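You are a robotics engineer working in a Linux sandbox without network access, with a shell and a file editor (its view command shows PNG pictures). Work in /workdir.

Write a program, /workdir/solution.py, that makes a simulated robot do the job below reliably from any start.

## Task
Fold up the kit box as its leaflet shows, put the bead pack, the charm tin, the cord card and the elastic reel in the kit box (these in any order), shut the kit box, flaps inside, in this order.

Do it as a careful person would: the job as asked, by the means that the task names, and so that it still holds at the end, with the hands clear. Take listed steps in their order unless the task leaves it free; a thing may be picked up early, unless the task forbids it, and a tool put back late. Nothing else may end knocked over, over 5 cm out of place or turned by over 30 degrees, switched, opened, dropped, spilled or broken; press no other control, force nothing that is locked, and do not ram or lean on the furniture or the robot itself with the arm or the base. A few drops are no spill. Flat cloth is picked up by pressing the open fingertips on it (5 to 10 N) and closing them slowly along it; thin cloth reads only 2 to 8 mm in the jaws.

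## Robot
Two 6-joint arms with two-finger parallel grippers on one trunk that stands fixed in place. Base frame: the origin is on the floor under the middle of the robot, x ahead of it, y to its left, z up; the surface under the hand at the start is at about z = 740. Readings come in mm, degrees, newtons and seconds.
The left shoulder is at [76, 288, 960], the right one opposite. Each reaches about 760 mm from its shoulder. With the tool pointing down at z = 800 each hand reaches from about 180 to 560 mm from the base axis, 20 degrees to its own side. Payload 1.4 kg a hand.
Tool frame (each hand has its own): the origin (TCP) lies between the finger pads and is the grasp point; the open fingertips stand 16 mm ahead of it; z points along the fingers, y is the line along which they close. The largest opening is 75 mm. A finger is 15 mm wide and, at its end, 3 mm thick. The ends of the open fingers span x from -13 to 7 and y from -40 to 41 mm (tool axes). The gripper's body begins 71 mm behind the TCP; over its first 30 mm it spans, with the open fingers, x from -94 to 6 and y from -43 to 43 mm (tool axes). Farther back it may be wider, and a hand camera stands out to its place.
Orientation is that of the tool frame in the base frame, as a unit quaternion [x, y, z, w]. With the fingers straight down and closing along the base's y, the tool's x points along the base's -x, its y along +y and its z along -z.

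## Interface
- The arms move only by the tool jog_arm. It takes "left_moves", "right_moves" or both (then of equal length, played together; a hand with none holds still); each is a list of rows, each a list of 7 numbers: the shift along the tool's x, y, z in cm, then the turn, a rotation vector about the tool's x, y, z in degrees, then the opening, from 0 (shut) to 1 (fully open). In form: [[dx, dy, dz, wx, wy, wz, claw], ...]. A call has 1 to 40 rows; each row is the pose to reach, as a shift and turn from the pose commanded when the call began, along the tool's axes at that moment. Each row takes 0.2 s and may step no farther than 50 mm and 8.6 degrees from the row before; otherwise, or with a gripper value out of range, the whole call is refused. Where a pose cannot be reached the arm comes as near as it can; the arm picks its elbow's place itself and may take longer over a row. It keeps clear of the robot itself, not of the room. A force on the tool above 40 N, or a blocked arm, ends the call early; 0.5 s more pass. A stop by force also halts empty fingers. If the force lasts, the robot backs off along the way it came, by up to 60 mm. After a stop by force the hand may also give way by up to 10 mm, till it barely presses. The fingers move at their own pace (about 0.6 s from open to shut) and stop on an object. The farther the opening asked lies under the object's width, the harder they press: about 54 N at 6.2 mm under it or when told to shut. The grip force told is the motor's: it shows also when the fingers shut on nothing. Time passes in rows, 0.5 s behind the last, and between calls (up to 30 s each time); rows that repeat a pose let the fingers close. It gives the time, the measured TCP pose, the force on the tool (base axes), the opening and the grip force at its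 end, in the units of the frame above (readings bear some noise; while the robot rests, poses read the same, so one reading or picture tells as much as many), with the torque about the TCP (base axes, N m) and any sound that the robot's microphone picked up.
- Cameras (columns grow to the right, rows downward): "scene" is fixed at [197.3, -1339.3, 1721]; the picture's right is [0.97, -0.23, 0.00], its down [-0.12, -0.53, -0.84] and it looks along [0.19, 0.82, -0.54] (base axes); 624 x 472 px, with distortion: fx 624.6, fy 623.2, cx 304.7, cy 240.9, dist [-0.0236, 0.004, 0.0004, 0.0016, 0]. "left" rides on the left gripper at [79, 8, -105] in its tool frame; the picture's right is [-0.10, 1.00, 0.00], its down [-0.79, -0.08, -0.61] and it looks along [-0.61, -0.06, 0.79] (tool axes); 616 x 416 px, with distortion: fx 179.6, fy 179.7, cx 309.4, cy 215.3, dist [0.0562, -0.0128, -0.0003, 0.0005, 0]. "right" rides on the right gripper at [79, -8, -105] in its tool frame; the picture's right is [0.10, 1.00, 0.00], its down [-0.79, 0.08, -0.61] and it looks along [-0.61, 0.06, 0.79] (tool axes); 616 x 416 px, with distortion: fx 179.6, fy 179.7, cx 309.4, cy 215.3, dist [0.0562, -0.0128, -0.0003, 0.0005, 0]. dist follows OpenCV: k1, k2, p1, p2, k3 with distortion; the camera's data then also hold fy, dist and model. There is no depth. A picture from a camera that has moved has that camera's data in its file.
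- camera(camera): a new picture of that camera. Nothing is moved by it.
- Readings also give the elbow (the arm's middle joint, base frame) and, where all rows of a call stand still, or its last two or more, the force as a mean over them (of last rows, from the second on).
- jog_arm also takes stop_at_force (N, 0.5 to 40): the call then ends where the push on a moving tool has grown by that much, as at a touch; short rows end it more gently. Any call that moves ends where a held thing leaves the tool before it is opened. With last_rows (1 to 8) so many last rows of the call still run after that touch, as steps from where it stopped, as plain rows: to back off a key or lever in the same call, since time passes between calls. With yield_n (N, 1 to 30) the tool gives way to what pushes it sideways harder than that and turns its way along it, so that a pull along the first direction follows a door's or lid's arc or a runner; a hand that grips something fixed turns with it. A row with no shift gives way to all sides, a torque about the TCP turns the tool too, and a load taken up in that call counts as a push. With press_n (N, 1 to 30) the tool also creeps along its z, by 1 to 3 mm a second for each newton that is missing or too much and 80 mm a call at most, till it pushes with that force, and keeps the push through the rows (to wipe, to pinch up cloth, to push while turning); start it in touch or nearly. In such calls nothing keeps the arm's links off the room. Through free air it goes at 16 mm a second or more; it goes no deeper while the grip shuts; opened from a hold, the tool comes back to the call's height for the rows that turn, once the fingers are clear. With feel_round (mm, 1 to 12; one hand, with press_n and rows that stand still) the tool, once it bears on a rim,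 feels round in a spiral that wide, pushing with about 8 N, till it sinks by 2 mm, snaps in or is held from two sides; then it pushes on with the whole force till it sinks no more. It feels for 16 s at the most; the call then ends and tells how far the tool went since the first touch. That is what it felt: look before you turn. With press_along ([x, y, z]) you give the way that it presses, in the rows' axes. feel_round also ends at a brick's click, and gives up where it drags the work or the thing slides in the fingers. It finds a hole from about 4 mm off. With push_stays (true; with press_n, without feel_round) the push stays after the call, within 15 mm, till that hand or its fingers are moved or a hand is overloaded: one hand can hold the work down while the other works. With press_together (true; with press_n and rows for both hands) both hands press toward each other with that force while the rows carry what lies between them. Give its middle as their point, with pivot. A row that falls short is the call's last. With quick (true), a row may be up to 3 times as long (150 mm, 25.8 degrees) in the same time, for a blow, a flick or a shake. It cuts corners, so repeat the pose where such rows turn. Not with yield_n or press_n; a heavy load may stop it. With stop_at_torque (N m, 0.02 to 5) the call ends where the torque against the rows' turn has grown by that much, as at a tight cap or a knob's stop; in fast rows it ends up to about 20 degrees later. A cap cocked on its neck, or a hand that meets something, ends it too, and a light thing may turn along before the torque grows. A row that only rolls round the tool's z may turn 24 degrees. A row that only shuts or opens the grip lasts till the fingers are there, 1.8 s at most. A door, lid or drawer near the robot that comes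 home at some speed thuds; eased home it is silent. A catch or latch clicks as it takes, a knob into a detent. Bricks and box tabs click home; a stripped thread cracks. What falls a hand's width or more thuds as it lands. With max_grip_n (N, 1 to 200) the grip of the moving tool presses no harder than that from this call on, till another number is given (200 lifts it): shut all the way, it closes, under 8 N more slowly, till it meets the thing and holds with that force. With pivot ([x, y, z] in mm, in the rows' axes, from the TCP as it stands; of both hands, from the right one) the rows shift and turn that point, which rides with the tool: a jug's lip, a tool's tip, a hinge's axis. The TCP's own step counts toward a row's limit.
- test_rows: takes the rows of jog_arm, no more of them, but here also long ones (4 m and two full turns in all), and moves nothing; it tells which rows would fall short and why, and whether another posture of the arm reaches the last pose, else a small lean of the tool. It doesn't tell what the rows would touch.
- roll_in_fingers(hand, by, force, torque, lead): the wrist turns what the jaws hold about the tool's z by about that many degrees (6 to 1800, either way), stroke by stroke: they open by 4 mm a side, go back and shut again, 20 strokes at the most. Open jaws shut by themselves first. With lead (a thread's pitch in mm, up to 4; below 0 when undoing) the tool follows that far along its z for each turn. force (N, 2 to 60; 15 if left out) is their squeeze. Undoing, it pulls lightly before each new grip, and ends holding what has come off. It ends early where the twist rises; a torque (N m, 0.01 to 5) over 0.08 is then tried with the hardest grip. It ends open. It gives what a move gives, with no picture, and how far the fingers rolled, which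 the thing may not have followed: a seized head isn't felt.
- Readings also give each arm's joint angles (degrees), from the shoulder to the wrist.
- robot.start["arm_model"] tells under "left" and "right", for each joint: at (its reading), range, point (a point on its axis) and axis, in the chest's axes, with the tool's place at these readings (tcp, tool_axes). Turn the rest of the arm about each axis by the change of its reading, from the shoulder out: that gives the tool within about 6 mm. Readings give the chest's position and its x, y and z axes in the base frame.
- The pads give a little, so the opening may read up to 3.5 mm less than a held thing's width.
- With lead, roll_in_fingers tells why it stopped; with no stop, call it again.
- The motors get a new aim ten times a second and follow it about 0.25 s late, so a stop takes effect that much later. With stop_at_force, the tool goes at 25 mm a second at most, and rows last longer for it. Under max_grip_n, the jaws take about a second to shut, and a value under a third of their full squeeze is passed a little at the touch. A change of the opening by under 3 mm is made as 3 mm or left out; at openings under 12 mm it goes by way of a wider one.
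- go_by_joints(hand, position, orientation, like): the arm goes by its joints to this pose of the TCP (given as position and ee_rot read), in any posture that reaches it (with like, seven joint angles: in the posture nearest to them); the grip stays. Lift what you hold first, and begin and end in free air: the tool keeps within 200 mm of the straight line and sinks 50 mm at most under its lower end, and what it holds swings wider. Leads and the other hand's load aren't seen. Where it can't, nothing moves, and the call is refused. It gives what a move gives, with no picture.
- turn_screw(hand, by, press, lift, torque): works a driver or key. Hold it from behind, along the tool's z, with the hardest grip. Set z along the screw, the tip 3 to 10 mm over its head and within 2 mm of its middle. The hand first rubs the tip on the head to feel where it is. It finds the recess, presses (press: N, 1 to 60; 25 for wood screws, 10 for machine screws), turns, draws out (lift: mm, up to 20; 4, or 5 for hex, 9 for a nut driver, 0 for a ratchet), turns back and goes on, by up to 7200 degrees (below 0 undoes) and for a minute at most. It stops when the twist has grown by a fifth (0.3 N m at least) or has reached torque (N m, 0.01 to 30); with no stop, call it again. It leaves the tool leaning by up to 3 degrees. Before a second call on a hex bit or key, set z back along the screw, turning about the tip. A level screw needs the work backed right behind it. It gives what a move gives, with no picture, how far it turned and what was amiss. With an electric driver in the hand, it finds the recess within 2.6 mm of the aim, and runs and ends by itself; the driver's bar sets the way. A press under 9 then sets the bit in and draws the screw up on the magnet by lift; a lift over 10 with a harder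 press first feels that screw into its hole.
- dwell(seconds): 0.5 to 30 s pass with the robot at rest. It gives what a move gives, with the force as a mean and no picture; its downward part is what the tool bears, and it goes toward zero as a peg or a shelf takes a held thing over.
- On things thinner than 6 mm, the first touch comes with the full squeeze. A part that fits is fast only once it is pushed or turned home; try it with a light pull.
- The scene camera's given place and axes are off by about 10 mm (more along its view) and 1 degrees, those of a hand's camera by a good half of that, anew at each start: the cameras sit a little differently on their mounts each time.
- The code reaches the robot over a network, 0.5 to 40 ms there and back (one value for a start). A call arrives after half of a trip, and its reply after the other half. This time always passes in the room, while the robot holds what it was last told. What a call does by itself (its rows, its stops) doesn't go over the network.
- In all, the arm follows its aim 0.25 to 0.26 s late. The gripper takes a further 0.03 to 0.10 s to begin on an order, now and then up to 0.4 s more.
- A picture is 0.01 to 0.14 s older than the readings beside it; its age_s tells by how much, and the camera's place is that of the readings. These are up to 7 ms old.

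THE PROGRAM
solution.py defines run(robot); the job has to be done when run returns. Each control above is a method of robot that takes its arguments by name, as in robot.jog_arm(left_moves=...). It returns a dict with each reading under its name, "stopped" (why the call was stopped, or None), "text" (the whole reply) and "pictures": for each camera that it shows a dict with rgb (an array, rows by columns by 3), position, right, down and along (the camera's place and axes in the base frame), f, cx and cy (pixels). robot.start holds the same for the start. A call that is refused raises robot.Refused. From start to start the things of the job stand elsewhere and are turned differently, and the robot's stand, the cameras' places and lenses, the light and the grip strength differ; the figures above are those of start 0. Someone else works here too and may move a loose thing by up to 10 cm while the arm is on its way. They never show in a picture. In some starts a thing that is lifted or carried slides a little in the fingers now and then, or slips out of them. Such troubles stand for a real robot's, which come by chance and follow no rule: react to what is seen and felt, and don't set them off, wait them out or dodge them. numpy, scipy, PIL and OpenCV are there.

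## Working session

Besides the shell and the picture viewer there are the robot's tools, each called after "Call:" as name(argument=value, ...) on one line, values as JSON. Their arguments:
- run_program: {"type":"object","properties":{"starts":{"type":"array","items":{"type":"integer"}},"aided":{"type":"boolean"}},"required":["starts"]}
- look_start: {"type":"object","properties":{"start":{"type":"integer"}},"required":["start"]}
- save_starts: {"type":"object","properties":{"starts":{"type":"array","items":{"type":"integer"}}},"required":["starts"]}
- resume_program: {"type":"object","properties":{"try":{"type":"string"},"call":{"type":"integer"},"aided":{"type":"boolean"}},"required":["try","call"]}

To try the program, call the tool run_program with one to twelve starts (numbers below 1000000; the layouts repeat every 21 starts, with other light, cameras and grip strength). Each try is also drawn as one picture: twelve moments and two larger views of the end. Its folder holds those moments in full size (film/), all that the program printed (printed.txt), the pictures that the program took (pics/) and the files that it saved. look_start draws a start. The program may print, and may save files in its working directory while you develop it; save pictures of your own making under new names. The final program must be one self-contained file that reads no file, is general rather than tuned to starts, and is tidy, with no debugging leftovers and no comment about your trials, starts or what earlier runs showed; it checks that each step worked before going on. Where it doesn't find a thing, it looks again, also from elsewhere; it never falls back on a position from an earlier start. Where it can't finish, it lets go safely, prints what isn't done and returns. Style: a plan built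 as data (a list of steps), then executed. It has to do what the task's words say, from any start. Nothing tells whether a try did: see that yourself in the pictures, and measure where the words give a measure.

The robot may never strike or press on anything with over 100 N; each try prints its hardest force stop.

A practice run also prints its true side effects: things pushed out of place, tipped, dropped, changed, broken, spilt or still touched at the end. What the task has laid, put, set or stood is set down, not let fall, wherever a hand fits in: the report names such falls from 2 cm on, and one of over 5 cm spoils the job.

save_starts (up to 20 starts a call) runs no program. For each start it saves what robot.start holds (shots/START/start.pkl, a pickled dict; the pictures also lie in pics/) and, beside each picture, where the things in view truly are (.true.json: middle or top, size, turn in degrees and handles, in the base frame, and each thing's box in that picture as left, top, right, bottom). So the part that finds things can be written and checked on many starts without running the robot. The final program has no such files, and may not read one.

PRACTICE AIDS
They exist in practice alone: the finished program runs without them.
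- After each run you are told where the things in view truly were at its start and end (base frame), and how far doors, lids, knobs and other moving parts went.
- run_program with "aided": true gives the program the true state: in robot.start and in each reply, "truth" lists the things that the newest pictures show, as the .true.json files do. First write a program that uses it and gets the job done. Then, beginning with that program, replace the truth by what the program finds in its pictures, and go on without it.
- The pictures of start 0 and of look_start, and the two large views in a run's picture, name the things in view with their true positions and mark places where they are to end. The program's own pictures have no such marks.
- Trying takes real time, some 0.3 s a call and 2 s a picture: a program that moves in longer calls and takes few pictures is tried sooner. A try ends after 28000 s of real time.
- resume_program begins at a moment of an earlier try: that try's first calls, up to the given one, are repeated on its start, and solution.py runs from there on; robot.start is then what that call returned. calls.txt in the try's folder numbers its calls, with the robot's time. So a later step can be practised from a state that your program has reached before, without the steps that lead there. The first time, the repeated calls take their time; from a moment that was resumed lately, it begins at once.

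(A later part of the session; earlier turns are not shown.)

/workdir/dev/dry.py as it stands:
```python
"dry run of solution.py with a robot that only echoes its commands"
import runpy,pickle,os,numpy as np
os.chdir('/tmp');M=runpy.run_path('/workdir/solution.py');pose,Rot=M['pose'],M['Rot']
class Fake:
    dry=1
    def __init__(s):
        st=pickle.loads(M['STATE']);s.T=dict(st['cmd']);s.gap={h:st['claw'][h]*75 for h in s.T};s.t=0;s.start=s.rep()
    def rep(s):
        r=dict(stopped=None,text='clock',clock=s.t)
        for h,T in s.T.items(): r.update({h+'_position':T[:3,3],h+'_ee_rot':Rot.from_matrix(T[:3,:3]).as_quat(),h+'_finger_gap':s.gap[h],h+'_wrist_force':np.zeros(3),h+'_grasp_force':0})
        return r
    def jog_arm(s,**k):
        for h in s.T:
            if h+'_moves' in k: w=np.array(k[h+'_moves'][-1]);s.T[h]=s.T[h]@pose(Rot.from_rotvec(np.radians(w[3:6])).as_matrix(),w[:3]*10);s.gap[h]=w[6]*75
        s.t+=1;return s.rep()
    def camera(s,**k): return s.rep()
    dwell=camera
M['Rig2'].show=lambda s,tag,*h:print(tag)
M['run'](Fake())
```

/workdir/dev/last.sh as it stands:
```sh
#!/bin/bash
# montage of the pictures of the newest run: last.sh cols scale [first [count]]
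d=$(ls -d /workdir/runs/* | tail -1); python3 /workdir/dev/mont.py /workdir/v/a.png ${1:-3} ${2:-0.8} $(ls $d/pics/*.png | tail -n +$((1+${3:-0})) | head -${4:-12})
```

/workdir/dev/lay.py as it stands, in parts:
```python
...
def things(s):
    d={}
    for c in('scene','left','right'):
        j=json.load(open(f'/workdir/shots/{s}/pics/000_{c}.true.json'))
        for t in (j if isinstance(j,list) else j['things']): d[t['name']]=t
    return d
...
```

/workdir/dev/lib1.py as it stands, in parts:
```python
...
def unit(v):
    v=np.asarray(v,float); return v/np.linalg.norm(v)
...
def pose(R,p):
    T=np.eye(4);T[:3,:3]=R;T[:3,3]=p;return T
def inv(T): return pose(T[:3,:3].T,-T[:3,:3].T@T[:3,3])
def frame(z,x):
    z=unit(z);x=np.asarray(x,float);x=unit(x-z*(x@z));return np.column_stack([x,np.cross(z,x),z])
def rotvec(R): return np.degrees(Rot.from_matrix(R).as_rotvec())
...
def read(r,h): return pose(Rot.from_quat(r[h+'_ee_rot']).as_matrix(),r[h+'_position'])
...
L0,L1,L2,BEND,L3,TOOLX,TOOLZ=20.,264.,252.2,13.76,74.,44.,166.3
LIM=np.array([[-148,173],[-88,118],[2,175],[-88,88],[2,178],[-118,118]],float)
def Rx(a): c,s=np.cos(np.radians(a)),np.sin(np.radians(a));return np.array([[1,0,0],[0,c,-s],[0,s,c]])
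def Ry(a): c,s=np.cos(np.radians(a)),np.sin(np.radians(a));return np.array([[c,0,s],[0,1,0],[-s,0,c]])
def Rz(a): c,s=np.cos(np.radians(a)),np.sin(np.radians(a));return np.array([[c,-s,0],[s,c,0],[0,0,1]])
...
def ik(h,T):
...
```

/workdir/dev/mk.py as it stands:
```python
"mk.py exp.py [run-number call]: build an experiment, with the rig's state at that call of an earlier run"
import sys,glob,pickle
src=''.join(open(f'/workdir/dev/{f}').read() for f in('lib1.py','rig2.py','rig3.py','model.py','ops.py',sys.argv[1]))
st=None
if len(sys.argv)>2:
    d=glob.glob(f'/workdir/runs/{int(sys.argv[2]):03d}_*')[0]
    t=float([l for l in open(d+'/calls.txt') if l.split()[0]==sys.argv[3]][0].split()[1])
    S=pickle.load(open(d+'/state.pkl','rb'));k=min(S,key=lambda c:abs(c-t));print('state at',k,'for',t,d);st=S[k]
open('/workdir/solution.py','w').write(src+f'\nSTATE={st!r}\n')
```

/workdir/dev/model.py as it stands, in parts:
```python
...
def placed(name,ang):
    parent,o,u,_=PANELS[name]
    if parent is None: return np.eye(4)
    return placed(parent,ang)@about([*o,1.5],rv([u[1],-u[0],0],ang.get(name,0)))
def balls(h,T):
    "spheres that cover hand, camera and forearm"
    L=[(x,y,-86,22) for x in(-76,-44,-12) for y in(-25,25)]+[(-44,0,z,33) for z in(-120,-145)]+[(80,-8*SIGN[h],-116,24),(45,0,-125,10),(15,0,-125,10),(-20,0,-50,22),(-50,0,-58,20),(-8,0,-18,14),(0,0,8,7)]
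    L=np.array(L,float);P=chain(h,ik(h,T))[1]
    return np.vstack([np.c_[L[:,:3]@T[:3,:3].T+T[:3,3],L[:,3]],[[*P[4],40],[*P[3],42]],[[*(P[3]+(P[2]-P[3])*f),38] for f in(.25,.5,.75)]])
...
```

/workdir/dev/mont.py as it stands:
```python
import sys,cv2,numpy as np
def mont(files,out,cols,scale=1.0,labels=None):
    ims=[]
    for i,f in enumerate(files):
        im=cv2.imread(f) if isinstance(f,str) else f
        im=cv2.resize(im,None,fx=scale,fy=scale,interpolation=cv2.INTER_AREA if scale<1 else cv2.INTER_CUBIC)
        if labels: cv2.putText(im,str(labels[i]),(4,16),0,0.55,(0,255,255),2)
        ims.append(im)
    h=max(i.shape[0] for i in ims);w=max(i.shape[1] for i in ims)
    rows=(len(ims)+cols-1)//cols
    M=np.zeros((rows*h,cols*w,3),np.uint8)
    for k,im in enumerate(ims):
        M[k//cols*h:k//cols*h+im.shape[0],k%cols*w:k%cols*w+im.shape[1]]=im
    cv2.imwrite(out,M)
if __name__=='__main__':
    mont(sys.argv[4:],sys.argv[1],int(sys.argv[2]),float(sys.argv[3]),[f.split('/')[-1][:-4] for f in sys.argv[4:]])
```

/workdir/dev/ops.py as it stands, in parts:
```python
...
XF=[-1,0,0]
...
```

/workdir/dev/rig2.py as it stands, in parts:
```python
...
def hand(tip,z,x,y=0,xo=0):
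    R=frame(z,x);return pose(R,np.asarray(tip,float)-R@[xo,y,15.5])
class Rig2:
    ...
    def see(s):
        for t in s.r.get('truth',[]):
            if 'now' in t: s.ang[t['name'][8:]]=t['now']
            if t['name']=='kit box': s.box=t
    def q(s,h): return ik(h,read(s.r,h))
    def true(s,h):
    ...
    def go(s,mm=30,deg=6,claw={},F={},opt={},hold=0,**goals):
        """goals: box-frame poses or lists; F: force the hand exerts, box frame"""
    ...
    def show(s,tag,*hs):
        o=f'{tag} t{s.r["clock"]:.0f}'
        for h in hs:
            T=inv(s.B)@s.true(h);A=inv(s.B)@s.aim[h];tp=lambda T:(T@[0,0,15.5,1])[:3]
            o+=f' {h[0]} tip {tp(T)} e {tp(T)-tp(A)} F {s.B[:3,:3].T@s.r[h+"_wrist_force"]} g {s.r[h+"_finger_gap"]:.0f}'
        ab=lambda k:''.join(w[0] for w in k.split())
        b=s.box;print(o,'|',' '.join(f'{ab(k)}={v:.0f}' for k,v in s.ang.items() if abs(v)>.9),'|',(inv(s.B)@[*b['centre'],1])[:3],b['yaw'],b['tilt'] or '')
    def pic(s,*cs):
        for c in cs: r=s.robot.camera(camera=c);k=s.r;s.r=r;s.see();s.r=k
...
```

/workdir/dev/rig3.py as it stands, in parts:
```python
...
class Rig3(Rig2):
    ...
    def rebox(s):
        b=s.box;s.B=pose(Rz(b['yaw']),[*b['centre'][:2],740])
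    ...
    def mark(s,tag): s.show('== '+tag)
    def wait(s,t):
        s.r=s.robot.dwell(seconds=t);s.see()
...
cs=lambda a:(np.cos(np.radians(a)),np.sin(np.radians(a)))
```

```bash
cd /workdir; cat > /tmp/s2.py <<'E'
import itertools,sys
exec(''.join(open(f'/workdir/dev/{f}').read() for f in('lib1.py','rig2.py','rig3.py','model.py','ops.py')))
def wing_tool(s,a,blade,p,r,y=186,nut=False):
    w=np.array([s*cs(a)[0],0,cs(a)[1]]);Y=np.array([0,1.,0]);O=np.array([92*s,y,1.5])
    out=-w if nut else w
    z=-(Y*cs(p)[0]+out*cs(p)[1]);x=-blade*(out*cs(p)[0]-Y*cs(p)[1])
    return hand(O+r*w,z,x)
def score(h,T):
    q=ik(h,T);m=np.minimum(q-LIM[:,0],LIM[:,1]-q);m[2]=min(m[2],q[2]-BEND-20)
    if m.min()<0: return m.min()
    b=balls(h,T)[:11];near=np.maximum(b[:,0]-b[:,3]-195,np.minimum(b[:,2]-b[:,3]-895,b[:,0]-b[:,3]-130))
    return min(m.min(),near.min()/2,((b[:,2]-b[:,3]).min()-775)/2)
fm=lambda r:' '.join(str(np.round(x,0)) for x in r)
for back in(0,45):
 for s in(-1,1):
  res=[]
  for X0,Y0,yaw,t in itertools.product((360,400,440),(0,),range(-70,41,15),(10,30,45)):
    M=pose(Rz(yaw),[X0,Y0,740])@pose(Rx(t),[0,0,0])@pose(np.eye(3),[0,65.5,0])
    G=max(((score('right',M@hand([0,-60.5,20],(Ry(-pp)@[0,0,-1]),XF)),pp) for pp in(0,12,25)))
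    if G[0]<3: continue
    M=M@placed('lid',{'back wall':back})
    f=max((min(score('left',M@wing_tool(s,a,b,p,24)) for a in range(0,131,26)),b,p) for b,p in[(1,0),(1,20),(1,45),(1,70),(1,90),(1,110),(-1,45),(-1,60),(-1,75),(-1,90),(-1,110)])
    n=max((min(score('left',M@wing_tool(s,(180+a)/2,b,p,30*cs((180-a)/2)[0],nut=True)) for a in range(65,181,38)),b,p) for b,p in[(1,-15),(1,0),(1,20),(1,45),(1,70),(1,90),(-1,45),(-1,60),(-1,75),(-1,90)])
    res.append((min(G[0],f[0],n[0]),X0,Y0,yaw,t,G,f,n))
  print('back',back,'wing',s)
  for r in sorted(res,key=lambda r:-r[0])[:4]: print(fm(r))
  print(' best fork');[print(fm(r)) for r in sorted(res,key=lambda r:-min(r[5][0],r[6][0]))[:2]]
  print(' best nut');[print(fm(r)) for r in sorted(res,key=lambda r:-min(r[5][0],r[7][0]))[:2]]
E
python3 /tmp/s2.py
```

```text
back 0 wing -1
-7.0 440 0 20 45 [ 7. 12.] [-4.  1.  0.] [-7. -1. 45.]
-8.0 360 0 -10 30 [19.  0.] [-8. -1. 60.] [ -8.   1. -15.]
-10.0 400 0 -10 30 [19. 12.] [-9. -1. 60.] [-10.   1. -15.]
-10.0 360 0 -10 45 [ 7. 12.] [-10.  -1.  45.] [-4. -1. 45.]
 best fork
-7.0 440 0 20 45 [ 7. 12.] [-4.  1.  0.] [-7. -1. 45.]
-25.0 440 0 5 30 [19. 12.] [-5. -1. 45.] [-25.   1. -15.]
 best nut
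-17.0 440 0 -10 45 [ 7. 12.] [-17.  -1.  45.] [ 3. -1. 45.]
-10.0 400 0 -10 45 [ 7. 12.] [-10.  -1.  45.] [ 3. -1. 45.]
back 0 wing 1
11.0 440 0 35 30 [19. 12.] [25.  1. 20.] [11.  1. 20.]
11.0 360 0 20 30 [19. 12.] [11.  1. 20.] [14.  1. 20.]
11.0 440 0 20 30 [19. 12.] [11.  1.  0.] [ 34.   1. -15.]
9.0 400 0 20 30 [19. 12.] [9. 1. 0.] [25.  1.  0.]
 best fork
11.0 440 0 35 30 [19. 12.] [25.  1. 20.] [11.  1. 20.]
9.0 400 0 35 30 [19. 12.] [18.  1. 20.] [ 9.  1. 20.]
 best nut
-20.0 360 0 5 30 [19. 12.] [-20.   1.   0.] [29.  1.  0.]
-18.0 400 0 5 30 [19. 12.] [-18.   1.   0.] [ 28.   1. -15.]
back 45 wing -1
5.0 440 0 20 30 [19. 12.] [6. 1. 0.] [ 5. -1. 45.]
4.0 400 0 20 45 [ 7. 12.] [7. 1. 0.] [ 4. -1. 45.]
3.0 440 0 20 45 [ 7. 12.] [3. 1. 0.] [24. -1. 45.]
-0.0 440 0 35 30 [19. 12.] [10.  1.  0.] [-0. -1. 45.]
 best fork
-0.0 440 0 35 30 [19. 12.] [10.  1.  0.] [-0. -1. 45.]
4.0 400 0 20 45 [ 7. 12.] [7. 1. 0.] [ 4. -1. 45.]
 best nut
-23.0 400 0 -25 30 [19. 12.] [-23.  -1.  45.] [29. -1. 45.]
-42.0 440 0 -25 30 [19. 12.] [-42.  -1.  45.] [30. -1. 45.]
back 45 wing 1
30.0 400 0 35 10 [30. 12.] [32.  1. 20.] [32.  1. 20.]
30.0 440 0 35 10 [30. 12.] [41.  1.  0.] [35.  1. 20.]
22.0 360 0 20 10 [30.  0.] [22.  1.  0.] [28.  1. 20.]
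22.0 360 0 35 10 [30. 12.] [22.  1. 20.] [26.  1. 20.]
 best fork
30.0 400 0 35 10 [30. 12.] [32.  1. 20.] [32.  1. 20.]
30.0 440 0 35 10 [30. 12.] [41.  1.  0.] [35.  1. 20.]
 best nut
1.0 400 0 5 10 [30. 12.] [1. 1. 0.] [ 44.   1. -15.]
21.0 400 0 20 10 [30. 12.] [21.  1.  0.] [34.  1.  0.]
```

```bash
cd /workdir; sed -i "s/for back in(0,45):/for back in((45,45),(45,25)):/; s/{'back wall':back}/{'back wall':back[0],'lid':back[1]}/; s/(10,30,45)/(0,20,35)/; s/(360,400,440)/(360,400)/; s/\[:2\]/[:1]/g" /tmp/s2.py; python3 /tmp/s2.py
```

```text
back (45, 45) wing -1
3.0 400 0 -70 20 [10.  0.] [ 3. -1. 45.] [ 4. -1. 45.]
3.0 400 0 -55 0 [27.  0.] [ 3. -1. 45.] [ 7. -1. 45.]
1.0 400 0 5 20 [25. 12.] [1. 1. 0.] [ 9. -1. 45.]
-0.0 360 0 -55 0 [24.  0.] [-0. -1. 45.] [ 8. -1. 45.]
 best fork
-9.0 400 0 -70 0 [12.  0.] [16. -1. 45.] [-9.  1.  0.]
 best nut
-30.0 400 0 -25 0 [32. 12.] [-30.  -1.  45.] [30. -1. 45.]
back (45, 45) wing 1
25.0 360 0 20 0 [32.  0.] [27.  1.  0.] [25.  1.  0.]
21.0 400 0 20 0 [32. 12.] [21.  1.  0.] [27.  1.  0.]
20.0 400 0 35 0 [32. 12.] [28.  1.  0.] [20.  1. 20.]
19.0 360 0 35 0 [32.  0.] [32.  1.  0.] [19.  1. 20.]
 best fork
19.0 360 0 35 0 [32.  0.] [32.  1.  0.] [19.  1. 20.]
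 best nut
18.0 360 0 5 0 [31.  0.] [18.  1.  0.] [ 30.   1. -15.]
back (45, 25) wing -1
2.0 400 0 -70 35 [10.  0.] [ 2. -1. 45.] [ 4. -1. 45.]
0.0 360 0 -40 0 [32.  0.] [ 0. -1. 45.] [ 5. -1. 45.]
-1.0 400 0 5 20 [25. 12.] [-1.  1. 20.] [11. -1. 45.]
-1.0 400 0 5 35 [16. 12.] [-1.  1.  0.] [14. -1. 45.]
 best fork
-8.0 360 0 -70 20 [6. 0.] [ 8. -1. 45.] [-8.  1. 20.]
 best nut
-19.0 400 0 -40 20 [25. 12.] [-19.  -1.  45.] [27. -1. 45.]
back (45, 25) wing 1
31.0 400 0 35 0 [32. 12.] [34.  1.  0.] [31.  1. 20.]
29.0 360 0 35 0 [32.  0.] [29.  1. 20.] [33.  1. 20.]
27.0 360 0 20 0 [32.  0.] [29.  1.  0.] [27.  1. 20.]
26.0 400 0 20 0 [32. 12.] [26.  1.  0.] [38.  1.  0.]
 best fork
31.0 400 0 35 0 [32. 12.] [34.  1.  0.] [31.  1. 20.]
 best nut
9.0 400 0 5 0 [32. 12.] [9. 1. 0.] [ 41.   1. -15.]
```

```bash
cd /workdir; cat >> dev/ops.py <<'E'
def wing_tool(s,a,blade,p,r,y=186,nut=False,side=0):
    w=np.array([s*cs(a)[0],0,cs(a)[1]]);Y=np.array([0,1.,0]);O=np.array([92*s,y,1.5]);out=-w if nut else w
    return hand(O+r*w+side*np.array([-s*cs(a)[1],0,cs(a)[0]]),-(Y*cs(p)[0]+out*cs(p)[1]),-blade*(out*cs(p)[0]-Y*cs(p)[1]))
def truebox(g):
    "true pose of the tray (from the hinge axes), in the rig's frame"
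    t={k['name']:k for k in g.things.values()};c=np.array(t['kit box']['centre'])
    x=unit(t['kit box back wall']['axis']);y=np.array(t['kit box back wall']['pivot'])-np.array(t['kit box front wall']['pivot']);y=unit(y-x*(x@y))
    R=np.c_[x,y,np.cross(x,y)];return inv(g.B)@pose(R,c-R[:,2]*1.5)
E
python3 - <<'E'
s=open('/workdir/dev/rig2.py').read()
s=s.replace("            if t['name']=='kit box': s.box=t","            if t['name']=='kit box': s.box=t\n            s.things={**getattr(s,'things',{}),t['name']:t}")
open('/workdir/dev/rig2.py','w').write(s)
E
cat > dev/e26.py <<'E'
def run(robot):
    g=Rig3(robot);g.rebox()
    R=Ry(-12)@frame([0,0,-1],XF);G=lambda z:hand([0,-60.5,z],R[:,2],R[:,0])
    g.go(right=G(70),claw=dict(right=.5));g.go(right=G(18));g.go(right=G(18),claw=dict(right=0),hold=3);g.show('held','right')
    def M(x,y,yaw,t): return inv(g.B)@pose(Rz(yaw),[x,y,740])@pose(Rx(t),[0,0,0])@pose(np.eye(3),[0,65.5,0])
    M1=M(400,10,20,32)
    g.go(left=M1@wing_tool(1,0,1,12,22,y=290),claw=dict(left=.8));g.go(right=[M(392,24,-10,10)@G(18),M1@G(18)],mm=12,deg=4);g.pic('left');g.show('tilted','right')
    if not getattr(robot,'dry',0):
        K=truebox(g);D=inv(M1)@K;print('box off',D[:3,3],rotvec(D[:3,:3]),'wing off',(D@[110,190,0,1])[:3]-[110,190,0]);M1=K
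    W=lambda *a,**k:M1@wing_tool(1,*a,**k)
    g.go(left=W(0,1,12,22),mm=12);g.show('over','left')
    g.go(left=W(0,1,12,22),claw=dict(left=.06),hold=4);g.show('forked','left')
    for a0,a in((0,45),(45,90),(90,120),(120,140)):
        g.go(left=[W(b,1,12*(1-b/140),22) for b in np.linspace(a0,a,5)[1:]],mm=10,hold=1);g.show(f'wing{a}','left')
    g.pic('left');g.go(left=[W(b,1,0,22) for b in (120,100,80,70)],hold=1);g.go(left=W(70,1,0,22),claw=dict(left=.25),hold=2);g.go(left=W(70,1,0,22,y=250));g.pic('left');g.mark('forked')
    N=lambda a,y=186,r=32:W((180+a)/2,1,0,r*cs((180-a)/2)[0],y=y,nut=True)
    g.go(left=N(70,250),claw=dict(left=1));g.go(left=N(70),mm=12);g.show('nut','left');g.pic('left')
    for a in(85,105,125,145,165,180):
        g.go(left=N(a),claw=dict(left=(2*36*cs((180-a)/2)[1]+3*(a<180))/75),hold=2);g.show(f'nut{a}','left')
    g.wait(3);g.show('waited');g.go(left=N(180),claw=dict(left=.2),hold=1);g.go(left=N(180,250),mm=12);g.pic('left');g.mark('wing done');g.wait(20);g.pic('left');g.show('later')
E
python3 dev/mk.py e26.py 29 176; python3 dev/dry.py
```

```text
state at 256.3 for 256.3 /workdir/runs/029_start19
held
  UNREACHABLE left [-28.7  45.7  71.9  92.9  36.3 -32.8]
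tilted
  UNREACHABLE left [-27.3  45.3  73.8  89.9  35.6 -30.9]
over
forked
wing45
wing90
wing120
  UNREACHABLE left [ -11.1    3.1  133.8   26.9   31.7 -119.5]
  UNREACHABLE left [ -11.7    3.3  134.6   27.1   31.2 -125.9]
  UNREACHABLE left [ -11.7    3.3  134.6   27.1   31.2 -125.9]
wing140
  UNREACHABLE left [ -11.3    3.6  133.4   27.5   31.3 -120.3]
== forked
nut
nut85
nut105
nut125
nut145
nut165
nut180
waited
== wing done
later
```

```bash
cd /workdir; sed -i 's/M(400,10,20,32)/M(410,5,32,34)/; s/y=290/y=255/' dev/e26.py; python3 dev/mk.py e26.py 29 176; python3 dev/dry.py
```

```text
state at 256.3 for 256.3 /workdir/runs/029_start19
held
tilted
over
forked
wing45
wing90
wing120
wing140
== forked
nut
nut85
nut105
nut125
nut145
nut165
nut180
waited
  BODY left x 171 z 162
== wing done
later
```

Call:
resume_program(try="029_start19", call=176, aided=true)

```text
start 19: the program ran to its end; ended at 333 s after 35 calls; force stops 0; side effects: kit box front is still touched; kit box inner is still touched; kit box flap is still touched; picture: runs/030_start19/film.png
truly, at the start (base frame, mm): kit box middle [462.0, 67.0, 741.0], turned -93.0 degrees; bead pack middle [333.0, -183.0, 754.0], turned -81.0 degrees; kit box inside top [464.0, 67.0, 743.0], turned -93.0 degrees; charm tin middle [402.0, -173.0, 754.0], turned -81.0 degrees; cord card middle [476.0, -162.0, 754.0], turned -81.0 degrees; elastic reel middle [550.0, -151.0, 754.0], turned -81.0 degrees; beige goods board middle [442.0, -167.0, 743.0], turned -81.0 degrees; kit box inner wall middle [327.0, 74.0, 741.0], turned to 0.0 degrees (shut 90.0, open 0.0); kit box wall top middle [351.0, 73.0, 741.0], turned to -0.0 degrees (shut 90.0, open 0.0); kit box front wall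 middle [376.0, 72.0, 741.0], turned to -0.0 degrees (shut 90.0, open 0.0); kit box right front ear middle [367.0, -46.0, 741.0], turned to -0.0 degrees (shut 90.0, open 0.0); kit box left front ear middle [381.0, 190.0, 741.0], turned to -0.0 degrees (shut 90.0, open 0.0); kit box right side middle [455.0, -51.0, 741.0], turned to 0.0 degrees (shut 90.0, open 0.0); kit box left side middle [469.0, 185.0, 741.0], turned to 0.0 degrees (shut 90.0, open 0.0); kit box right back ear middle [540.0, -56.0, 741.0], turned to 0.0 degrees (shut 90.0, open 0.0); kit box back wall middle [548.0, 62.0, 741.0], turned to -0.0 degrees (shut 90.0, open 0.0)
truly, at the end (base frame, mm): kit box middle [385.0, 49.0, 788.0], turned 35.0 degrees; bead pack middle [333.0, -183.0, 754.0], turned -81.0 degrees; kit box inside top [384.0, 49.0, 790.0], turned 35.0 degrees; charm tin middle [402.0, -173.0, 754.0], turned -81.0 degrees; cord card middle [476.0, -162.0, 754.0], turned -81.0 degrees; elastic reel middle [550.0, -151.0, 754.0], turned -81.0 degrees; kit box inner wall middle [420.0, -1.0, 775.0], turned to 99.8 degrees (shut 90.0, open 0.0); kit box front wall middle [423.0, -5.0, 771.0], turned to 89.6 degrees (shut 90.0, open 0.0); kit box wall top middle [428.0, -12.0, 791.0], turned to 80.7 degrees (shut 90.0, open 0.0); kit box left front ear middle [364.0, -42.0, 774.0], turned to 89.6 degrees (shut 90.0, open 0.0); kit box lid flap middle [268.0, 218.0, 917.0], turned to -0.8 degrees (shut 90.0, open 0.0); kit box right lid wing middle [381.0, 211.0, 890.0], turned to 100.2 degrees (shut 90.0, open 0.0); kit box left side middle [314.0, -16.0, 808.0], turned to 90.3 degrees (shut 90.0, open 0.0); kit box lid middle [305.0, 164.0, 877.0], turned to -0.6 degrees (shut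 90.0, open 0.0); kit box right side middle [471.0, 96.0, 804.0], turned to 88.7 degrees (shut 90.0, open 0.0); kit box left back ear middle [304.0, 40.0, 841.0], turned to 87.9 degrees (shut 90.0, open 0.0)
truly, parts that move: kit box inner wall turns from 90 (shut) to 0 (open) degrees: 0 at the start, 0 to 105.3 on the way, 99.8 at the end; kit box wall top turns from 90 (shut) to 0 (open) degrees: -0 at the start, -0 to 80.9 on the way, 80.7 at the end; kit box front wall turns from 90 (shut) to 0 (open) degrees: -0 at the start, -0 to 90.6 on the way, 89.6 at the end; kit box right front ear turns from 90 (shut) to 0 (open) degrees: -0 at the start, -0 to -0 on the way, -0 at the end; kit box left front ear turns from 90 (shut) to 0 (open) degrees: -0 at the start, -0 to 90 on the way, 89.6 at the end; kit box right side turns from 90 (shut) to 0 (open) degrees: 0 at the start, 0 to 88.7 on the way, 88.7 at the end; kit box left side turns from 90 (shut) to 0 (open) degrees: 0 at the start, 0 to 91.1 on the way, 90.3 at the end; kit box right back ear turns from 90 (shut) to 0 (open) degrees: 0 at the start, 0 to 90 on the way, 90 at the end
 33.0 33
  !! ['stopped in row 3 (left hand): the held thing left the tool; the commanded pose is now the measured one']
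wing120 t280 l tip [-50.7 118.6 155.7] e [-2.9  1.1 -2. ] F [2.8 1.1 2. ] g 5 | iw=100 wt=81 fw=90 rfe=90 lfe=90 rs=89 ls=90 rbe=90 lbe=88 rlw=111 l=-2 | [-12.6 -43.9  40. ] 32.0 33
wing140 t281 l tip [-56.2 117.4 151.8] e [-2.2  1.8 -1.8] F [ 3.5 -0.   0.7] g 5 | iw=100 wt=81 fw=90 rfe=90 lfe=90 rs=89 ls=90 rbe=90 lbe=88 rlw=131 l=-2 lf=-5 | [-11.8 -42.7  40. ] 32.0 33
  !! ['stopped in row 4 (left hand): the held thing left the tool; the commanded pose is now the measured one']
== forked t288 | iw=100 wt=81 fw=90 rfe=90 lfe=90 rs=89 ls=90 rbe=90 bw=-2 lbe=88 rlw=67 lf=-1 | [-10.4 -44.5  38. ] 32.0 33
nut t295 l tip [-49.7 119.6 152.8] e [-0.7  0.1 -1.5] F [-0.7  1.6  1.6] g 75 | iw=100 wt=81 fw=90 rfe=90 lfe=90 rs=89 ls=90 rbe=90 bw=-2 lbe=88 rlw=67 | [-10.4 -44.5  38. ] 32.0 33
nut85 t296 l tip [-52.1 118.2 152.7] e [-0.4  1.8 -2.4] F [-0.4  0.7 -3. ] g 56 | iw=100 wt=81 fw=90 rfe=90 lfe=90 rs=89 ls=90 rbe=90 bw=-2 lbe=88 rlw=69 | [-11.2 -45.6  38. ] 33.0 33
nut105 t298 l tip [-55.7 113.5 154.5] e [ 0.3  0.7 -0.2] F [-2.2  0.7 -2.4] g 48 | iw=100 wt=81 fw=90 rfe=90 lfe=90 rs=89 ls=90 rbe=90 bw=-2 lbe=88 rlw=85 | [-11.1 -46.6  40. ] 34.0 34
nut125 t300 l tip [-58.4 111.2 155.3] e [2.2 0.7 2.6] F [-2.5  0.7 -1.9] g 38 | iw=100 wt=81 fw=90 rfe=90 lfe=90 rs=89 ls=90 rbe=90 lbe=88 rlw=110 l=-2 | [ -5.5 -49.7  49. ] 38.0 35
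  !! ['stopped in row 3 (left hand): the held thing left the tool; the commanded pose is now the measured one']
nut145 t303 l tip [-62.6 110.7 151. ] e [2.4 1.2 1.5] F [ 1.9  1.4 -2. ] g 23 | iw=100 wt=81 fw=90 rfe=90 lfe=90 rs=89 ls=90 rbe=90 lbe=88 rlw=142 | [ -6.4 -49.9  49. ] 38.0 35
nut165 t304 l tip [-66.4 112.2 146.1] e [2.2 2.2 0.8] F [ 0.6  1.4 -3.3] g 11 | iw=100 wt=81 fw=90 rfe=90 lfe=90 rs=89 ls=90 rbe=90 lbe=88 rlw=164 | [ -6.4 -49.9  49. ] 38.0 35
nut180 t306 l tip [-66.6 113.8 145.8] e [4.  2.4 3.9] F [ 0.8 -0.5 -0.4] g 6 | iw=100 wt=81 fw=90 rfe=90 lfe=90 rs=89 ls=90 rbe=90 bw=-1 lbe=88 rlw=172 l=2 | [ -5.  -46.6  47. ] 35.0 32
waited t309 | iw=100 wt=81 fw=90 rfe=90 lfe=90 rs=89 ls=90 rbe=90 bw=-1 lbe=88 rlw=172 l=2 | [ -5.  -46.6  46. ] 35.0 32
  BODY left x 171 z 162
== wing done t313 | iw=100 wt=81 fw=90 rfe=90 lfe=90 rs=89 ls=90 rbe=90 bw=-1 lbe=88 rlw=101 | [ -9.6 -43.3  48. ] 36.0 33
later t333 | iw=100 wt=81 fw=90 rfe=90 lfe=90 rs=89 ls=90 rbe=90 bw=-1 lbe=88 rlw=100 | [ -8.5 -44.1  48. ] 35.0 33
```

```bash
cd /workdir; head -12 runs/030_start19/printed.txt | cut -c1-220; dev/last.sh 3 0.8 3 6; ls runs/030_start19/pics | grep png
```

```text
held t261 r tip [ -2.1 -62.7  14.5] e [-2.1 -2.2 -3.5] F [1.4 0.9 1.8] g 9 | iw=100 wt=81 fw=90 rfe=90 lfe=90 rs=89 ls=90 rbe=90 lbe=88 rlw=1 | [-0.5 -3.1  2. ] -10.0 
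tilted t267 r tip [ 28.4 -90.2  15.5] e [ 0.6 -2.7 -2.2] F [-1.6 -0.6  0. ] g 9 | iw=100 wt=81 fw=90 rfe=90 lfe=90 rs=89 ls=90 rbe=90 lbe=88 rlw=1 | [-12.6 -43.9  38. ] 32.0 33
over t269 l tip [-32.6 146.9 140. ] e [-2.2 -0.6 -1.9] F [-0.9  1.6  1.5] g 60 | iw=100 wt=81 fw=90 rfe=90 lfe=90 rs=89 ls=90 rbe=90 lbe=88 rlw=1 | [-11.6 -43.7  38. ] 32.0 33
forked t271 l tip [-33.  146.5 139.6] e [-2.6 -1.  -2.3] F [-1.1  0.   1.9] g 4 | iw=100 wt=81 fw=90 rfe=90 lfe=90 rs=89 ls=90 rbe=90 lbe=88 rlw=1 | [-11.6 -43.7  38. ] 32.0 33
wing45 t273 l tip [-33.1 136.4 153.5] e [-3.7 -0.3 -1.3] F [ 4.3  4.6 -0.1] g 5 | iw=100 wt=81 fw=90 rfe=90 lfe=90 rs=89 ls=90 rbe=90 lbe=88 rlw=34 | [-13.6 -44.   40. ] 33.0 33
wing90 t276 l tip [-42.1 124.9 158.5] e [-3.6  1.3 -1.6] F [4.3 2.1 0.3] g 5 | iw=100 wt=81 fw=90 rfe=90 lfe=90 rs=89 ls=90 rbe=90 lbe=88 rlw=80 l=-1 | [-13.6 -44.   40. ] 33.0 33
  !! ['stopped in row 3 (left hand): the held thing left the tool; the commanded pose is now the measured one']
wing120 t280 l tip [-50.7 118.6 155.7] e [-2.9  1.1 -2. ] F [2.8 1.1 2. ] g 5 | iw=100 wt=81 fw=90 rfe=90 lfe=90 rs=89 ls=90 rbe=90 lbe=88 rlw=111 l=-2 | [-12.6 -43.9  40. ] 32.0 33
wing140 t281 l tip [-56.2 117.4 151.8] e [-2.2  1.8 -1.8] F [ 3.5 -0.   0.7] g 5 | iw=100 wt=81 fw=90 rfe=90 lfe=90 rs=89 ls=90 rbe=90 lbe=88 rlw=131 l=-2 lf=-5 | [-11.8 -42.7  40. ] 32.0 33
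  !! ['stopped in row 4 (left hand): the held thing left the tool; the commanded pose is now the measured one']
== forked t288 | iw=100 wt=81 fw=90 rfe=90 lfe=90 rs=89 ls=90 rbe=90 bw=-2 lbe=88 rlw=67 lf=-1 | [-10.4 -44.5  38. ] 32.0 33
nut t295 l tip [-49.7 119.6 152.8] e [-0.7  0.1 -1.5] F [-0.7  1.6  1.6] g 75 | iw=100 wt=81 fw=90 rfe=90 lfe=90 rs=89 ls=90 rbe=90 bw=-2 lbe=88 rlw=67 | [-10.4 -44.5  38. ] 32.0 33
226_left.png
235_left.png
240_left.png
244_left.png
256_left.png
259_left.png
```

View /workdir/v/a.png

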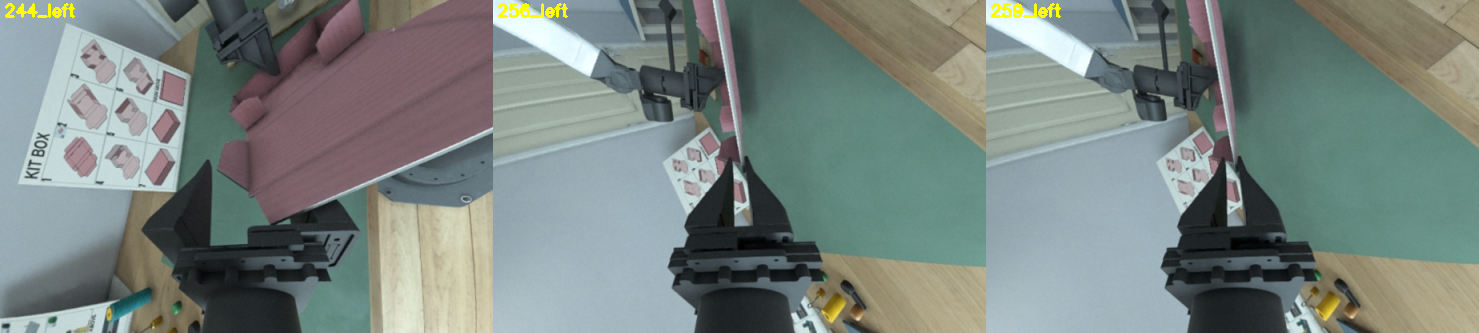

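```bash
cd /workdir; cat > /tmp/s3.py <<'E'
import itertools,sys
exec(''.join(open(f'/workdir/dev/{f}').read() for f in('lib1.py','rig2.py','rig3.py','model.py','ops.py')))
def score(h,T):
    q=ik(h,T);m=np.minimum(q-LIM[:,0],LIM[:,1]-q);m[2]=min(m[2],q[2]-BEND-20)
    if m.min()<0: return m.min()
    b=balls(h,T)[:11];near=np.maximum(b[:,0]-b[:,3]-195,np.minimum(b[:,2]-b[:,3]-895,b[:,0]-b[:,3]-130))
    return min(m.min(),near.min()/2,((b[:,2]-b[:,3]).min()-775)/2)
fm=lambda r:' '.join(str(np.round(x,0)) for x in r)
for back in(0,45):
 for s in(-1,):
  res=[]
  for X0,Y0,yaw,t in itertools.product((330,370),(-20,40),(-130,-115,-100,-85,-70,-55),(30,45,60)):
    M=pose(Rz(yaw),[X0,Y0,740+(t>50)*30])@pose(Rx(t),[0,0,0])@pose(np.eye(3),[0,65.5,0])
    G=max(((score('right',M@hand([0,-60.5,20],(Ry(-pp)@[0,0,-1]),[bb,0,0])),pp,bb) for pp in(0,-20,-40) for bb in(1,-1)))
    if G[0]<3: continue
    M=M@placed('lid',{'back wall':back})
    f=max((min(score('left',M@wing_tool(s,a,b,p,24)) for a in range(0,131,26)),b,p) for b,p in[(1,0),(1,20),(1,45),(1,70),(1,90),(1,110),(1,130),(-1,45),(-1,60),(-1,75),(-1,90),(-1,110),(-1,130)])
    n=max((min(score('left',M@wing_tool(s,(180+a)/2,b,p,30*cs((180-a)/2)[0],nut=True)) for a in range(75,181,35)),b,p) for b,p in[(1,-15),(1,0),(1,20),(1,45),(1,70),(1,90),(1,120),(-1,45),(-1,60),(-1,75),(-1,90),(-1,120)])
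    res.append((min(G[0],f[0],n[0]),X0,Y0,yaw,t,G,f,n))
  print('back',back,'wing',s)
  for r in sorted(res,key=lambda r:-r[0])[:4]: print(fm(r))
  print(' best fork');[print(fm(r)) for r in sorted(res,key=lambda r:-min(r[5][0],r[6][0]))[:3]]
  print(' best nut');[print(fm(r)) for r in sorted(res,key=lambda r:-min(r[5][0],r[7][0]))[:3]]
E
python3 /tmp/s3.py
```

```text
back 0 wing -1
-41.0 370 40 -55 60 [  8. -20.   1.] [-41.   1.  90.] [-31.   1.  20.]
-42.0 370 -20 -85 30 [19.  0.  1.] [-21.  -1. 130.] [-42.   1. 120.]
-44.0 370 -20 -70 30 [19.  0.  1.] [-31.   1. 110.] [-44.  -1. 120.]
-47.0 370 40 -70 30 [19.  0.  1.] [-21.  -1. 110.] [-47.  -1. 120.]
 best fork
-95.0 330 -20 -115 30 [9. 0. 1.] [ -4.  -1. 130.] [-95.   1. 120.]
-48.0 330 -20 -100 30 [13.  0.  1.] [ -6.  -1. 110.] [-48.   1. 120.]
-80.0 370 -20 -100 30 [19.  0.  1.] [ -8.  -1. 130.] [-80.   1. 120.]
 best nut
-61.0 370 -20 -55 60 [  8. -20.   1.] [-61.   1.   0.] [-26.   1.  20.]
-41.0 370 40 -55 60 [  8. -20.   1.] [-41.   1.  90.] [-31.   1.  20.]
-42.0 370 -20 -85 30 [19.  0.  1.] [-21.  -1. 130.] [-42.   1. 120.]
back 45 wing -1
1.0 370 40 -85 45 [7. 0. 1.] [21. -1. 60.] [1. 1. 0.]
-5.0 330 40 -70 30 [  9. -20.   1.] [ 2. -1. 45.] [-5.  1.  0.]
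-6.0 370 -20 -85 45 [7. 0. 1.] [ 7. -1. 45.] [-6.  1.  0.]
-6.0 370 40 -70 45 [  7. -20.   1.] [ 3. -1. 45.] [-6.  1. 20.]
 best fork
-72.0 370 40 -85 30 [19.  0.  1.] [11. -1. 75.] [-72.   1.   0.]
-37.0 330 40 -85 30 [  7. -20.   1.] [14. -1. 60.] [-37.   1.   0.]
-42.0 370 -20 -100 45 [7. 0. 1.] [14. -1. 60.] [-42.   1.   0.]
 best nut
-44.0 370 -20 -55 60 [  8. -20.   1.] [-44.   1.  20.] [28. -1. 60.]
-32.0 370 40 -55 60 [  8. -20.   1.] [-32.  -1.  45.] [19. -1. 45.]
-26.0 370 -20 -55 45 [7. 0. 1.] [-26.  -1.  45.] [16. -1. 45.]
```

```bash
cd /workdir; cat > /tmp/s4.py <<'E'
import itertools,sys
from scipy.optimize import differential_evolution
exec(''.join(open(f'/workdir/dev/{f}').read() for f in('lib1.py','rig2.py','rig3.py','model.py','ops.py')))
def score(h,T):
    q=ik(h,T);m=np.minimum(q-LIM[:,0],LIM[:,1]-q);m[2]=min(m[2],q[2]-BEND-25);m[4]-=10
    b=balls(h,T);c=b[:11];near=np.maximum(c[:,0]-c[:,3]-195,np.minimum(c[:,2]-c[:,3]-895,c[:,0]-c[:,3]-130))
    return min(m.min(),near.min()/2,((c[:,2]-c[:,3]).min()-765)/1.5),b
P=np.array([[x,y,z,1] for x in(-98,98) for y in(-65.5,64) for z in(0,46)]+[[x,y,0,1] for x in(-92,92) for y in(219,)]+[[-75,260,0,1],[75,260,0,1]]).T
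def place(x,y,yaw,t,r):
    M=pose(Rz(yaw)@Rx(t)@Ry(r),[0,0,0])@pose(np.eye(3),[0,60,0]);M[:3,3]+=[x,y,740-(M@P)[2].min()];return M
def ev(v,s,nut,b,hb,full=False):
    out=[]
    for f in(0,.33,.66,1):
        w=v[:5].copy();w[2:5]+=v[5:8]*f*(not nut);M=place(*w)
        a=(127+53*f) if nut else 130*f
        L=M@wing_tool(s,a,b,v[8],30*cs(180-a)[0] if nut else 24,nut=nut);R=M@hand([0,-60.5,20],Ry(v[9])@[0,0,-1],[hb,0,0])
        sl,bl=score('left',L);sr,br=score('right',R);D=np.linalg.norm(bl[:,None,:3]-br[None,:,:3],axis=2)-bl[:,3,None]-br[None,:,3]
        Q=M@P;out.append([sl,sr,D.min()/2,(640+(Q[2]-740)*.3-Q[0]).min()/2,np.maximum(Q[1]+90,Q[2]-765).min(),(Q[0].min()-190)/2])
    return np.array(out) if full else -np.min(out)+.01*abs(v[5:8]).sum()+.01*abs(v[4])
s=int(sys.argv[1]);nut=int(sys.argv[2])
for b in(1,-1):
  for hb in(-1,):
    B=[(300,470),(-40,80),(-75,40),(0,50),(-80,80),(-40,40),(-30,30),(-80,80),((-10 if b>0 else 45),130),(-10,45)]
    r=differential_evolution(ev,B,args=(s,nut,b,hb),popsize=6,maxiter=45,seed=1,polish=False,tol=0)
    print(s,'nut' if nut else 'fork','blade',b,'score',round(-r.fun),r.x.round(),ev(r.x,s,nut,b,hb,True).min(0).round())
E
(python3 /tmp/s4.py -1 0 & python3 /tmp/s4.py -1 1; wait)
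```

```text
-1 fork blade 1 score 23 [409. -37. -13.  32.  34.  15. -24. -50.  72. -10.] [24. 26. 68. 66. 27. 54.]
-1 fork blade -1 score 31 [449.  -4. -21.  33.  22.  16. -23. -61.  55.  -7.] [33. 33. 93. 33. 37. 76.]
-1 nut blade 1 score 30 [440.  61.  19.  37. -80.  18.  13.   3.  -9.  36.] [ 31.  36. 124. 104. 128.  71.]
-1 nut blade -1 score 27 [398. -17. -29.  34.  46. -10.   3.  18.  74. -10.] [ 27.  28. 115.  52.  38.  63.]
```

```bash
cd /workdir; python3 - <<'E'
s=open('/tmp/s4.py').read()
s=s[:s.index("s=int(sys.argv[1])")]
s+='''
def both(v,s,b1,b2,full=False):
    A=ev(np.r_[v[:5],0,0,0,v[5],v[7]],s,0,b1,-1,True);B=ev(np.r_[v[:5],0,0,0,v[6],v[7]],s,1,b2,-1,True)
    return (A.min(0).round(),B.min(0).round()) if full else -min(A.min(),B.min())
s=int(sys.argv[1])
for b1,b2 in eval(sys.argv[2]):
    B=[(300,470),(-40,80),(-75,50),(0,55),(-80,80),((-10 if b1>0 else 45),130),((-10 if b2>0 else 45),130),(-10,45)]
    r=differential_evolution(both,B,args=(s,b1,b2),popsize=6,maxiter=45,seed=1,polish=False,tol=0)
    print(s,'blades',b1,b2,'score',round(-r.fun),r.x.round(),*both(r.x,s,b1,b2,True))
'''
open('/tmp/s5.py','w').write(s)
E
(python3 /tmp/s5.py -1 "[(1,1),(1,-1),(-1,1)]" & python3 /tmp/s5.py -1 "[(-1,-1)]"; python3 /tmp/s5.py 1 "[(1,1),(1,-1)]"; wait)
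```

```text
-1 blades -1 -1 score -27 [432.  77. -74.  25.  12. 128. 124.   2.] [ -0.   7.  34. -27.  62.  93.] [-27.   7.  68. -27.  62.  93.]
-1 blades 1 1 score -13 [360.  74.   7.  52. -65.  37.  33.  37.] [-13.   0. 109. 132.  96.  36.] [ -7.   0. 125. 132.  96.  36.]
-1 blades 1 -1 score 16 [417. -40.   6.  50.  22.  11.  46.  -8.] [ 17.  16. 107.  61.  22.  64.] [ 20.  16. 117.  61.  22.  64.]
-1 blades -1 1 score 6 [401.  77.  -7.  55. -49.  45.   1.  11.] [  7.   9. 107. 104.  78.  58.] [  6.   9. 121. 104.  78.  58.]
1 blades 1 1 score 32 [466.  18.  36.  40. -16.   8.   4.  -7.] [ 32.  33. 112.  49.  32.  33.] [ 32.  33. 114.  49.  32.  33.]
1 blades 1 -1 score -9 [466.  74.  45.  13. -68.   5.  46.  -5.] [ -9.   6. 111.  92. 116.  12.] [ -8.   6. 113.  92. 116.  12.]
```

```bash
cd /workdir; cat >> dev/ops.py <<'E'
CREASE={'right lid wing':([92,186,1.5],[1,0,0],[0,1,0]),'left lid wing':([-92,186,1.5],[-1,0,0],[0,1,0]),'flap':([0,225,1.5],[0,1,0],[1,0,0])}
def fold_tool(name,a,blade,p,r,nut=False,back=0):
    O,u,e=map(np.array,CREASE[name]);w=u*cs(a)[0]+[0,0,cs(a)[1]];out=-w if nut else w;z=-(e*cs(p)[0]+out*cs(p)[1])
    return hand(O+r*w-back*z,z,-blade*(out*cs(p)[0]-e*cs(p)[1]))
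E
python3 - <<'E'
s=open('/tmp/s4.py').read()
s=s[:s.index("s=int(sys.argv[1])")].replace('wing_tool','fold_tool').replace('a=(127+53*f) if nut else 130*f','a=(125+55*f) if nut else 135*f')
s+='''
def one(v,s,nut,b,full=False):
    A=ev(np.r_[v[:5],0,v[6],0,v[5],0],s,nut,b,-1,True)
    return A.min(0).round() if full else -A.min()+.01*abs(v[6])+.02*abs(v[4])
for s,nut,b in eval(sys.argv[1]):
    B=[(340,470),(-30,60),(-60,50),(0,55),(-50,50),((-10 if b>0 else 45),130),(-50,0) if s=='flap' else (-.1,0)]
    r=differential_evolution(one,B,args=(s,nut,b),popsize=6,maxiter=40,seed=1,polish=False,tol=0)
    print(s,'nut' if nut else 'fork','blade',b,'score',round(-r.fun),r.x.round(),one(r.x,s,nut,b,True))
'''
open('/tmp/s6.py','w').write(s)
E
(python3 /tmp/s6.py "[('flap',n,b) for n in(0,1) for b in(1,-1)]" & python3 /tmp/s6.py "[('left lid wing',0,1),('left lid wing',0,-1),('left lid wing',1,-1),('right lid wing',0,1),('right lid wing',1,1)]"; wait)
```

```text
flap fork blade 1 score -11 [376.  54.  24.  14. -49.  63.  -6.] [-10.   5.  16. 119. 105.   5.]
flap fork blade -1 score 27 [345.  -9. -23.  34.  20. 126. -22.] [28. 28. 43. 61. 29. 31.]
flap nut blade 1 score 1 [426. -29.  47.  53. -16.  69. -18.] [  2.   3. 118.  66.   1.  17.]
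flap nut blade -1 score 17 [390.  39. -19.  39.  35. 130.  -1.] [ 18.  18. 118.  74.  92.  56.]
left lid wing fork blade 1 score 13 [431. -30.  11.  49.  10.  15.  -0.] [ 13.  13. 109.  55.  25.  59.]
left lid wing fork blade -1 score 7 [406.  57. -19.  55. -41.  45.  -0.] [  8.   9. 106. 102.  68.  62.]
left lid wing nut blade -1 score 20 [371. -29. -27.  32.  42.  67.  -0.] [ 21.  21. 118.  67.  25.  49.]
right lid wing fork blade 1 score 30 [462.  14.  40.  45. -24.  12.  -0.] [ 30.  30. 110.  53.  30.  30.]
right lid wing nut blade 1 score 38 [458.   4.  29.  41. -26.  -9.  -0.] [ 39.  39. 111.  54.  39.  41.]
```

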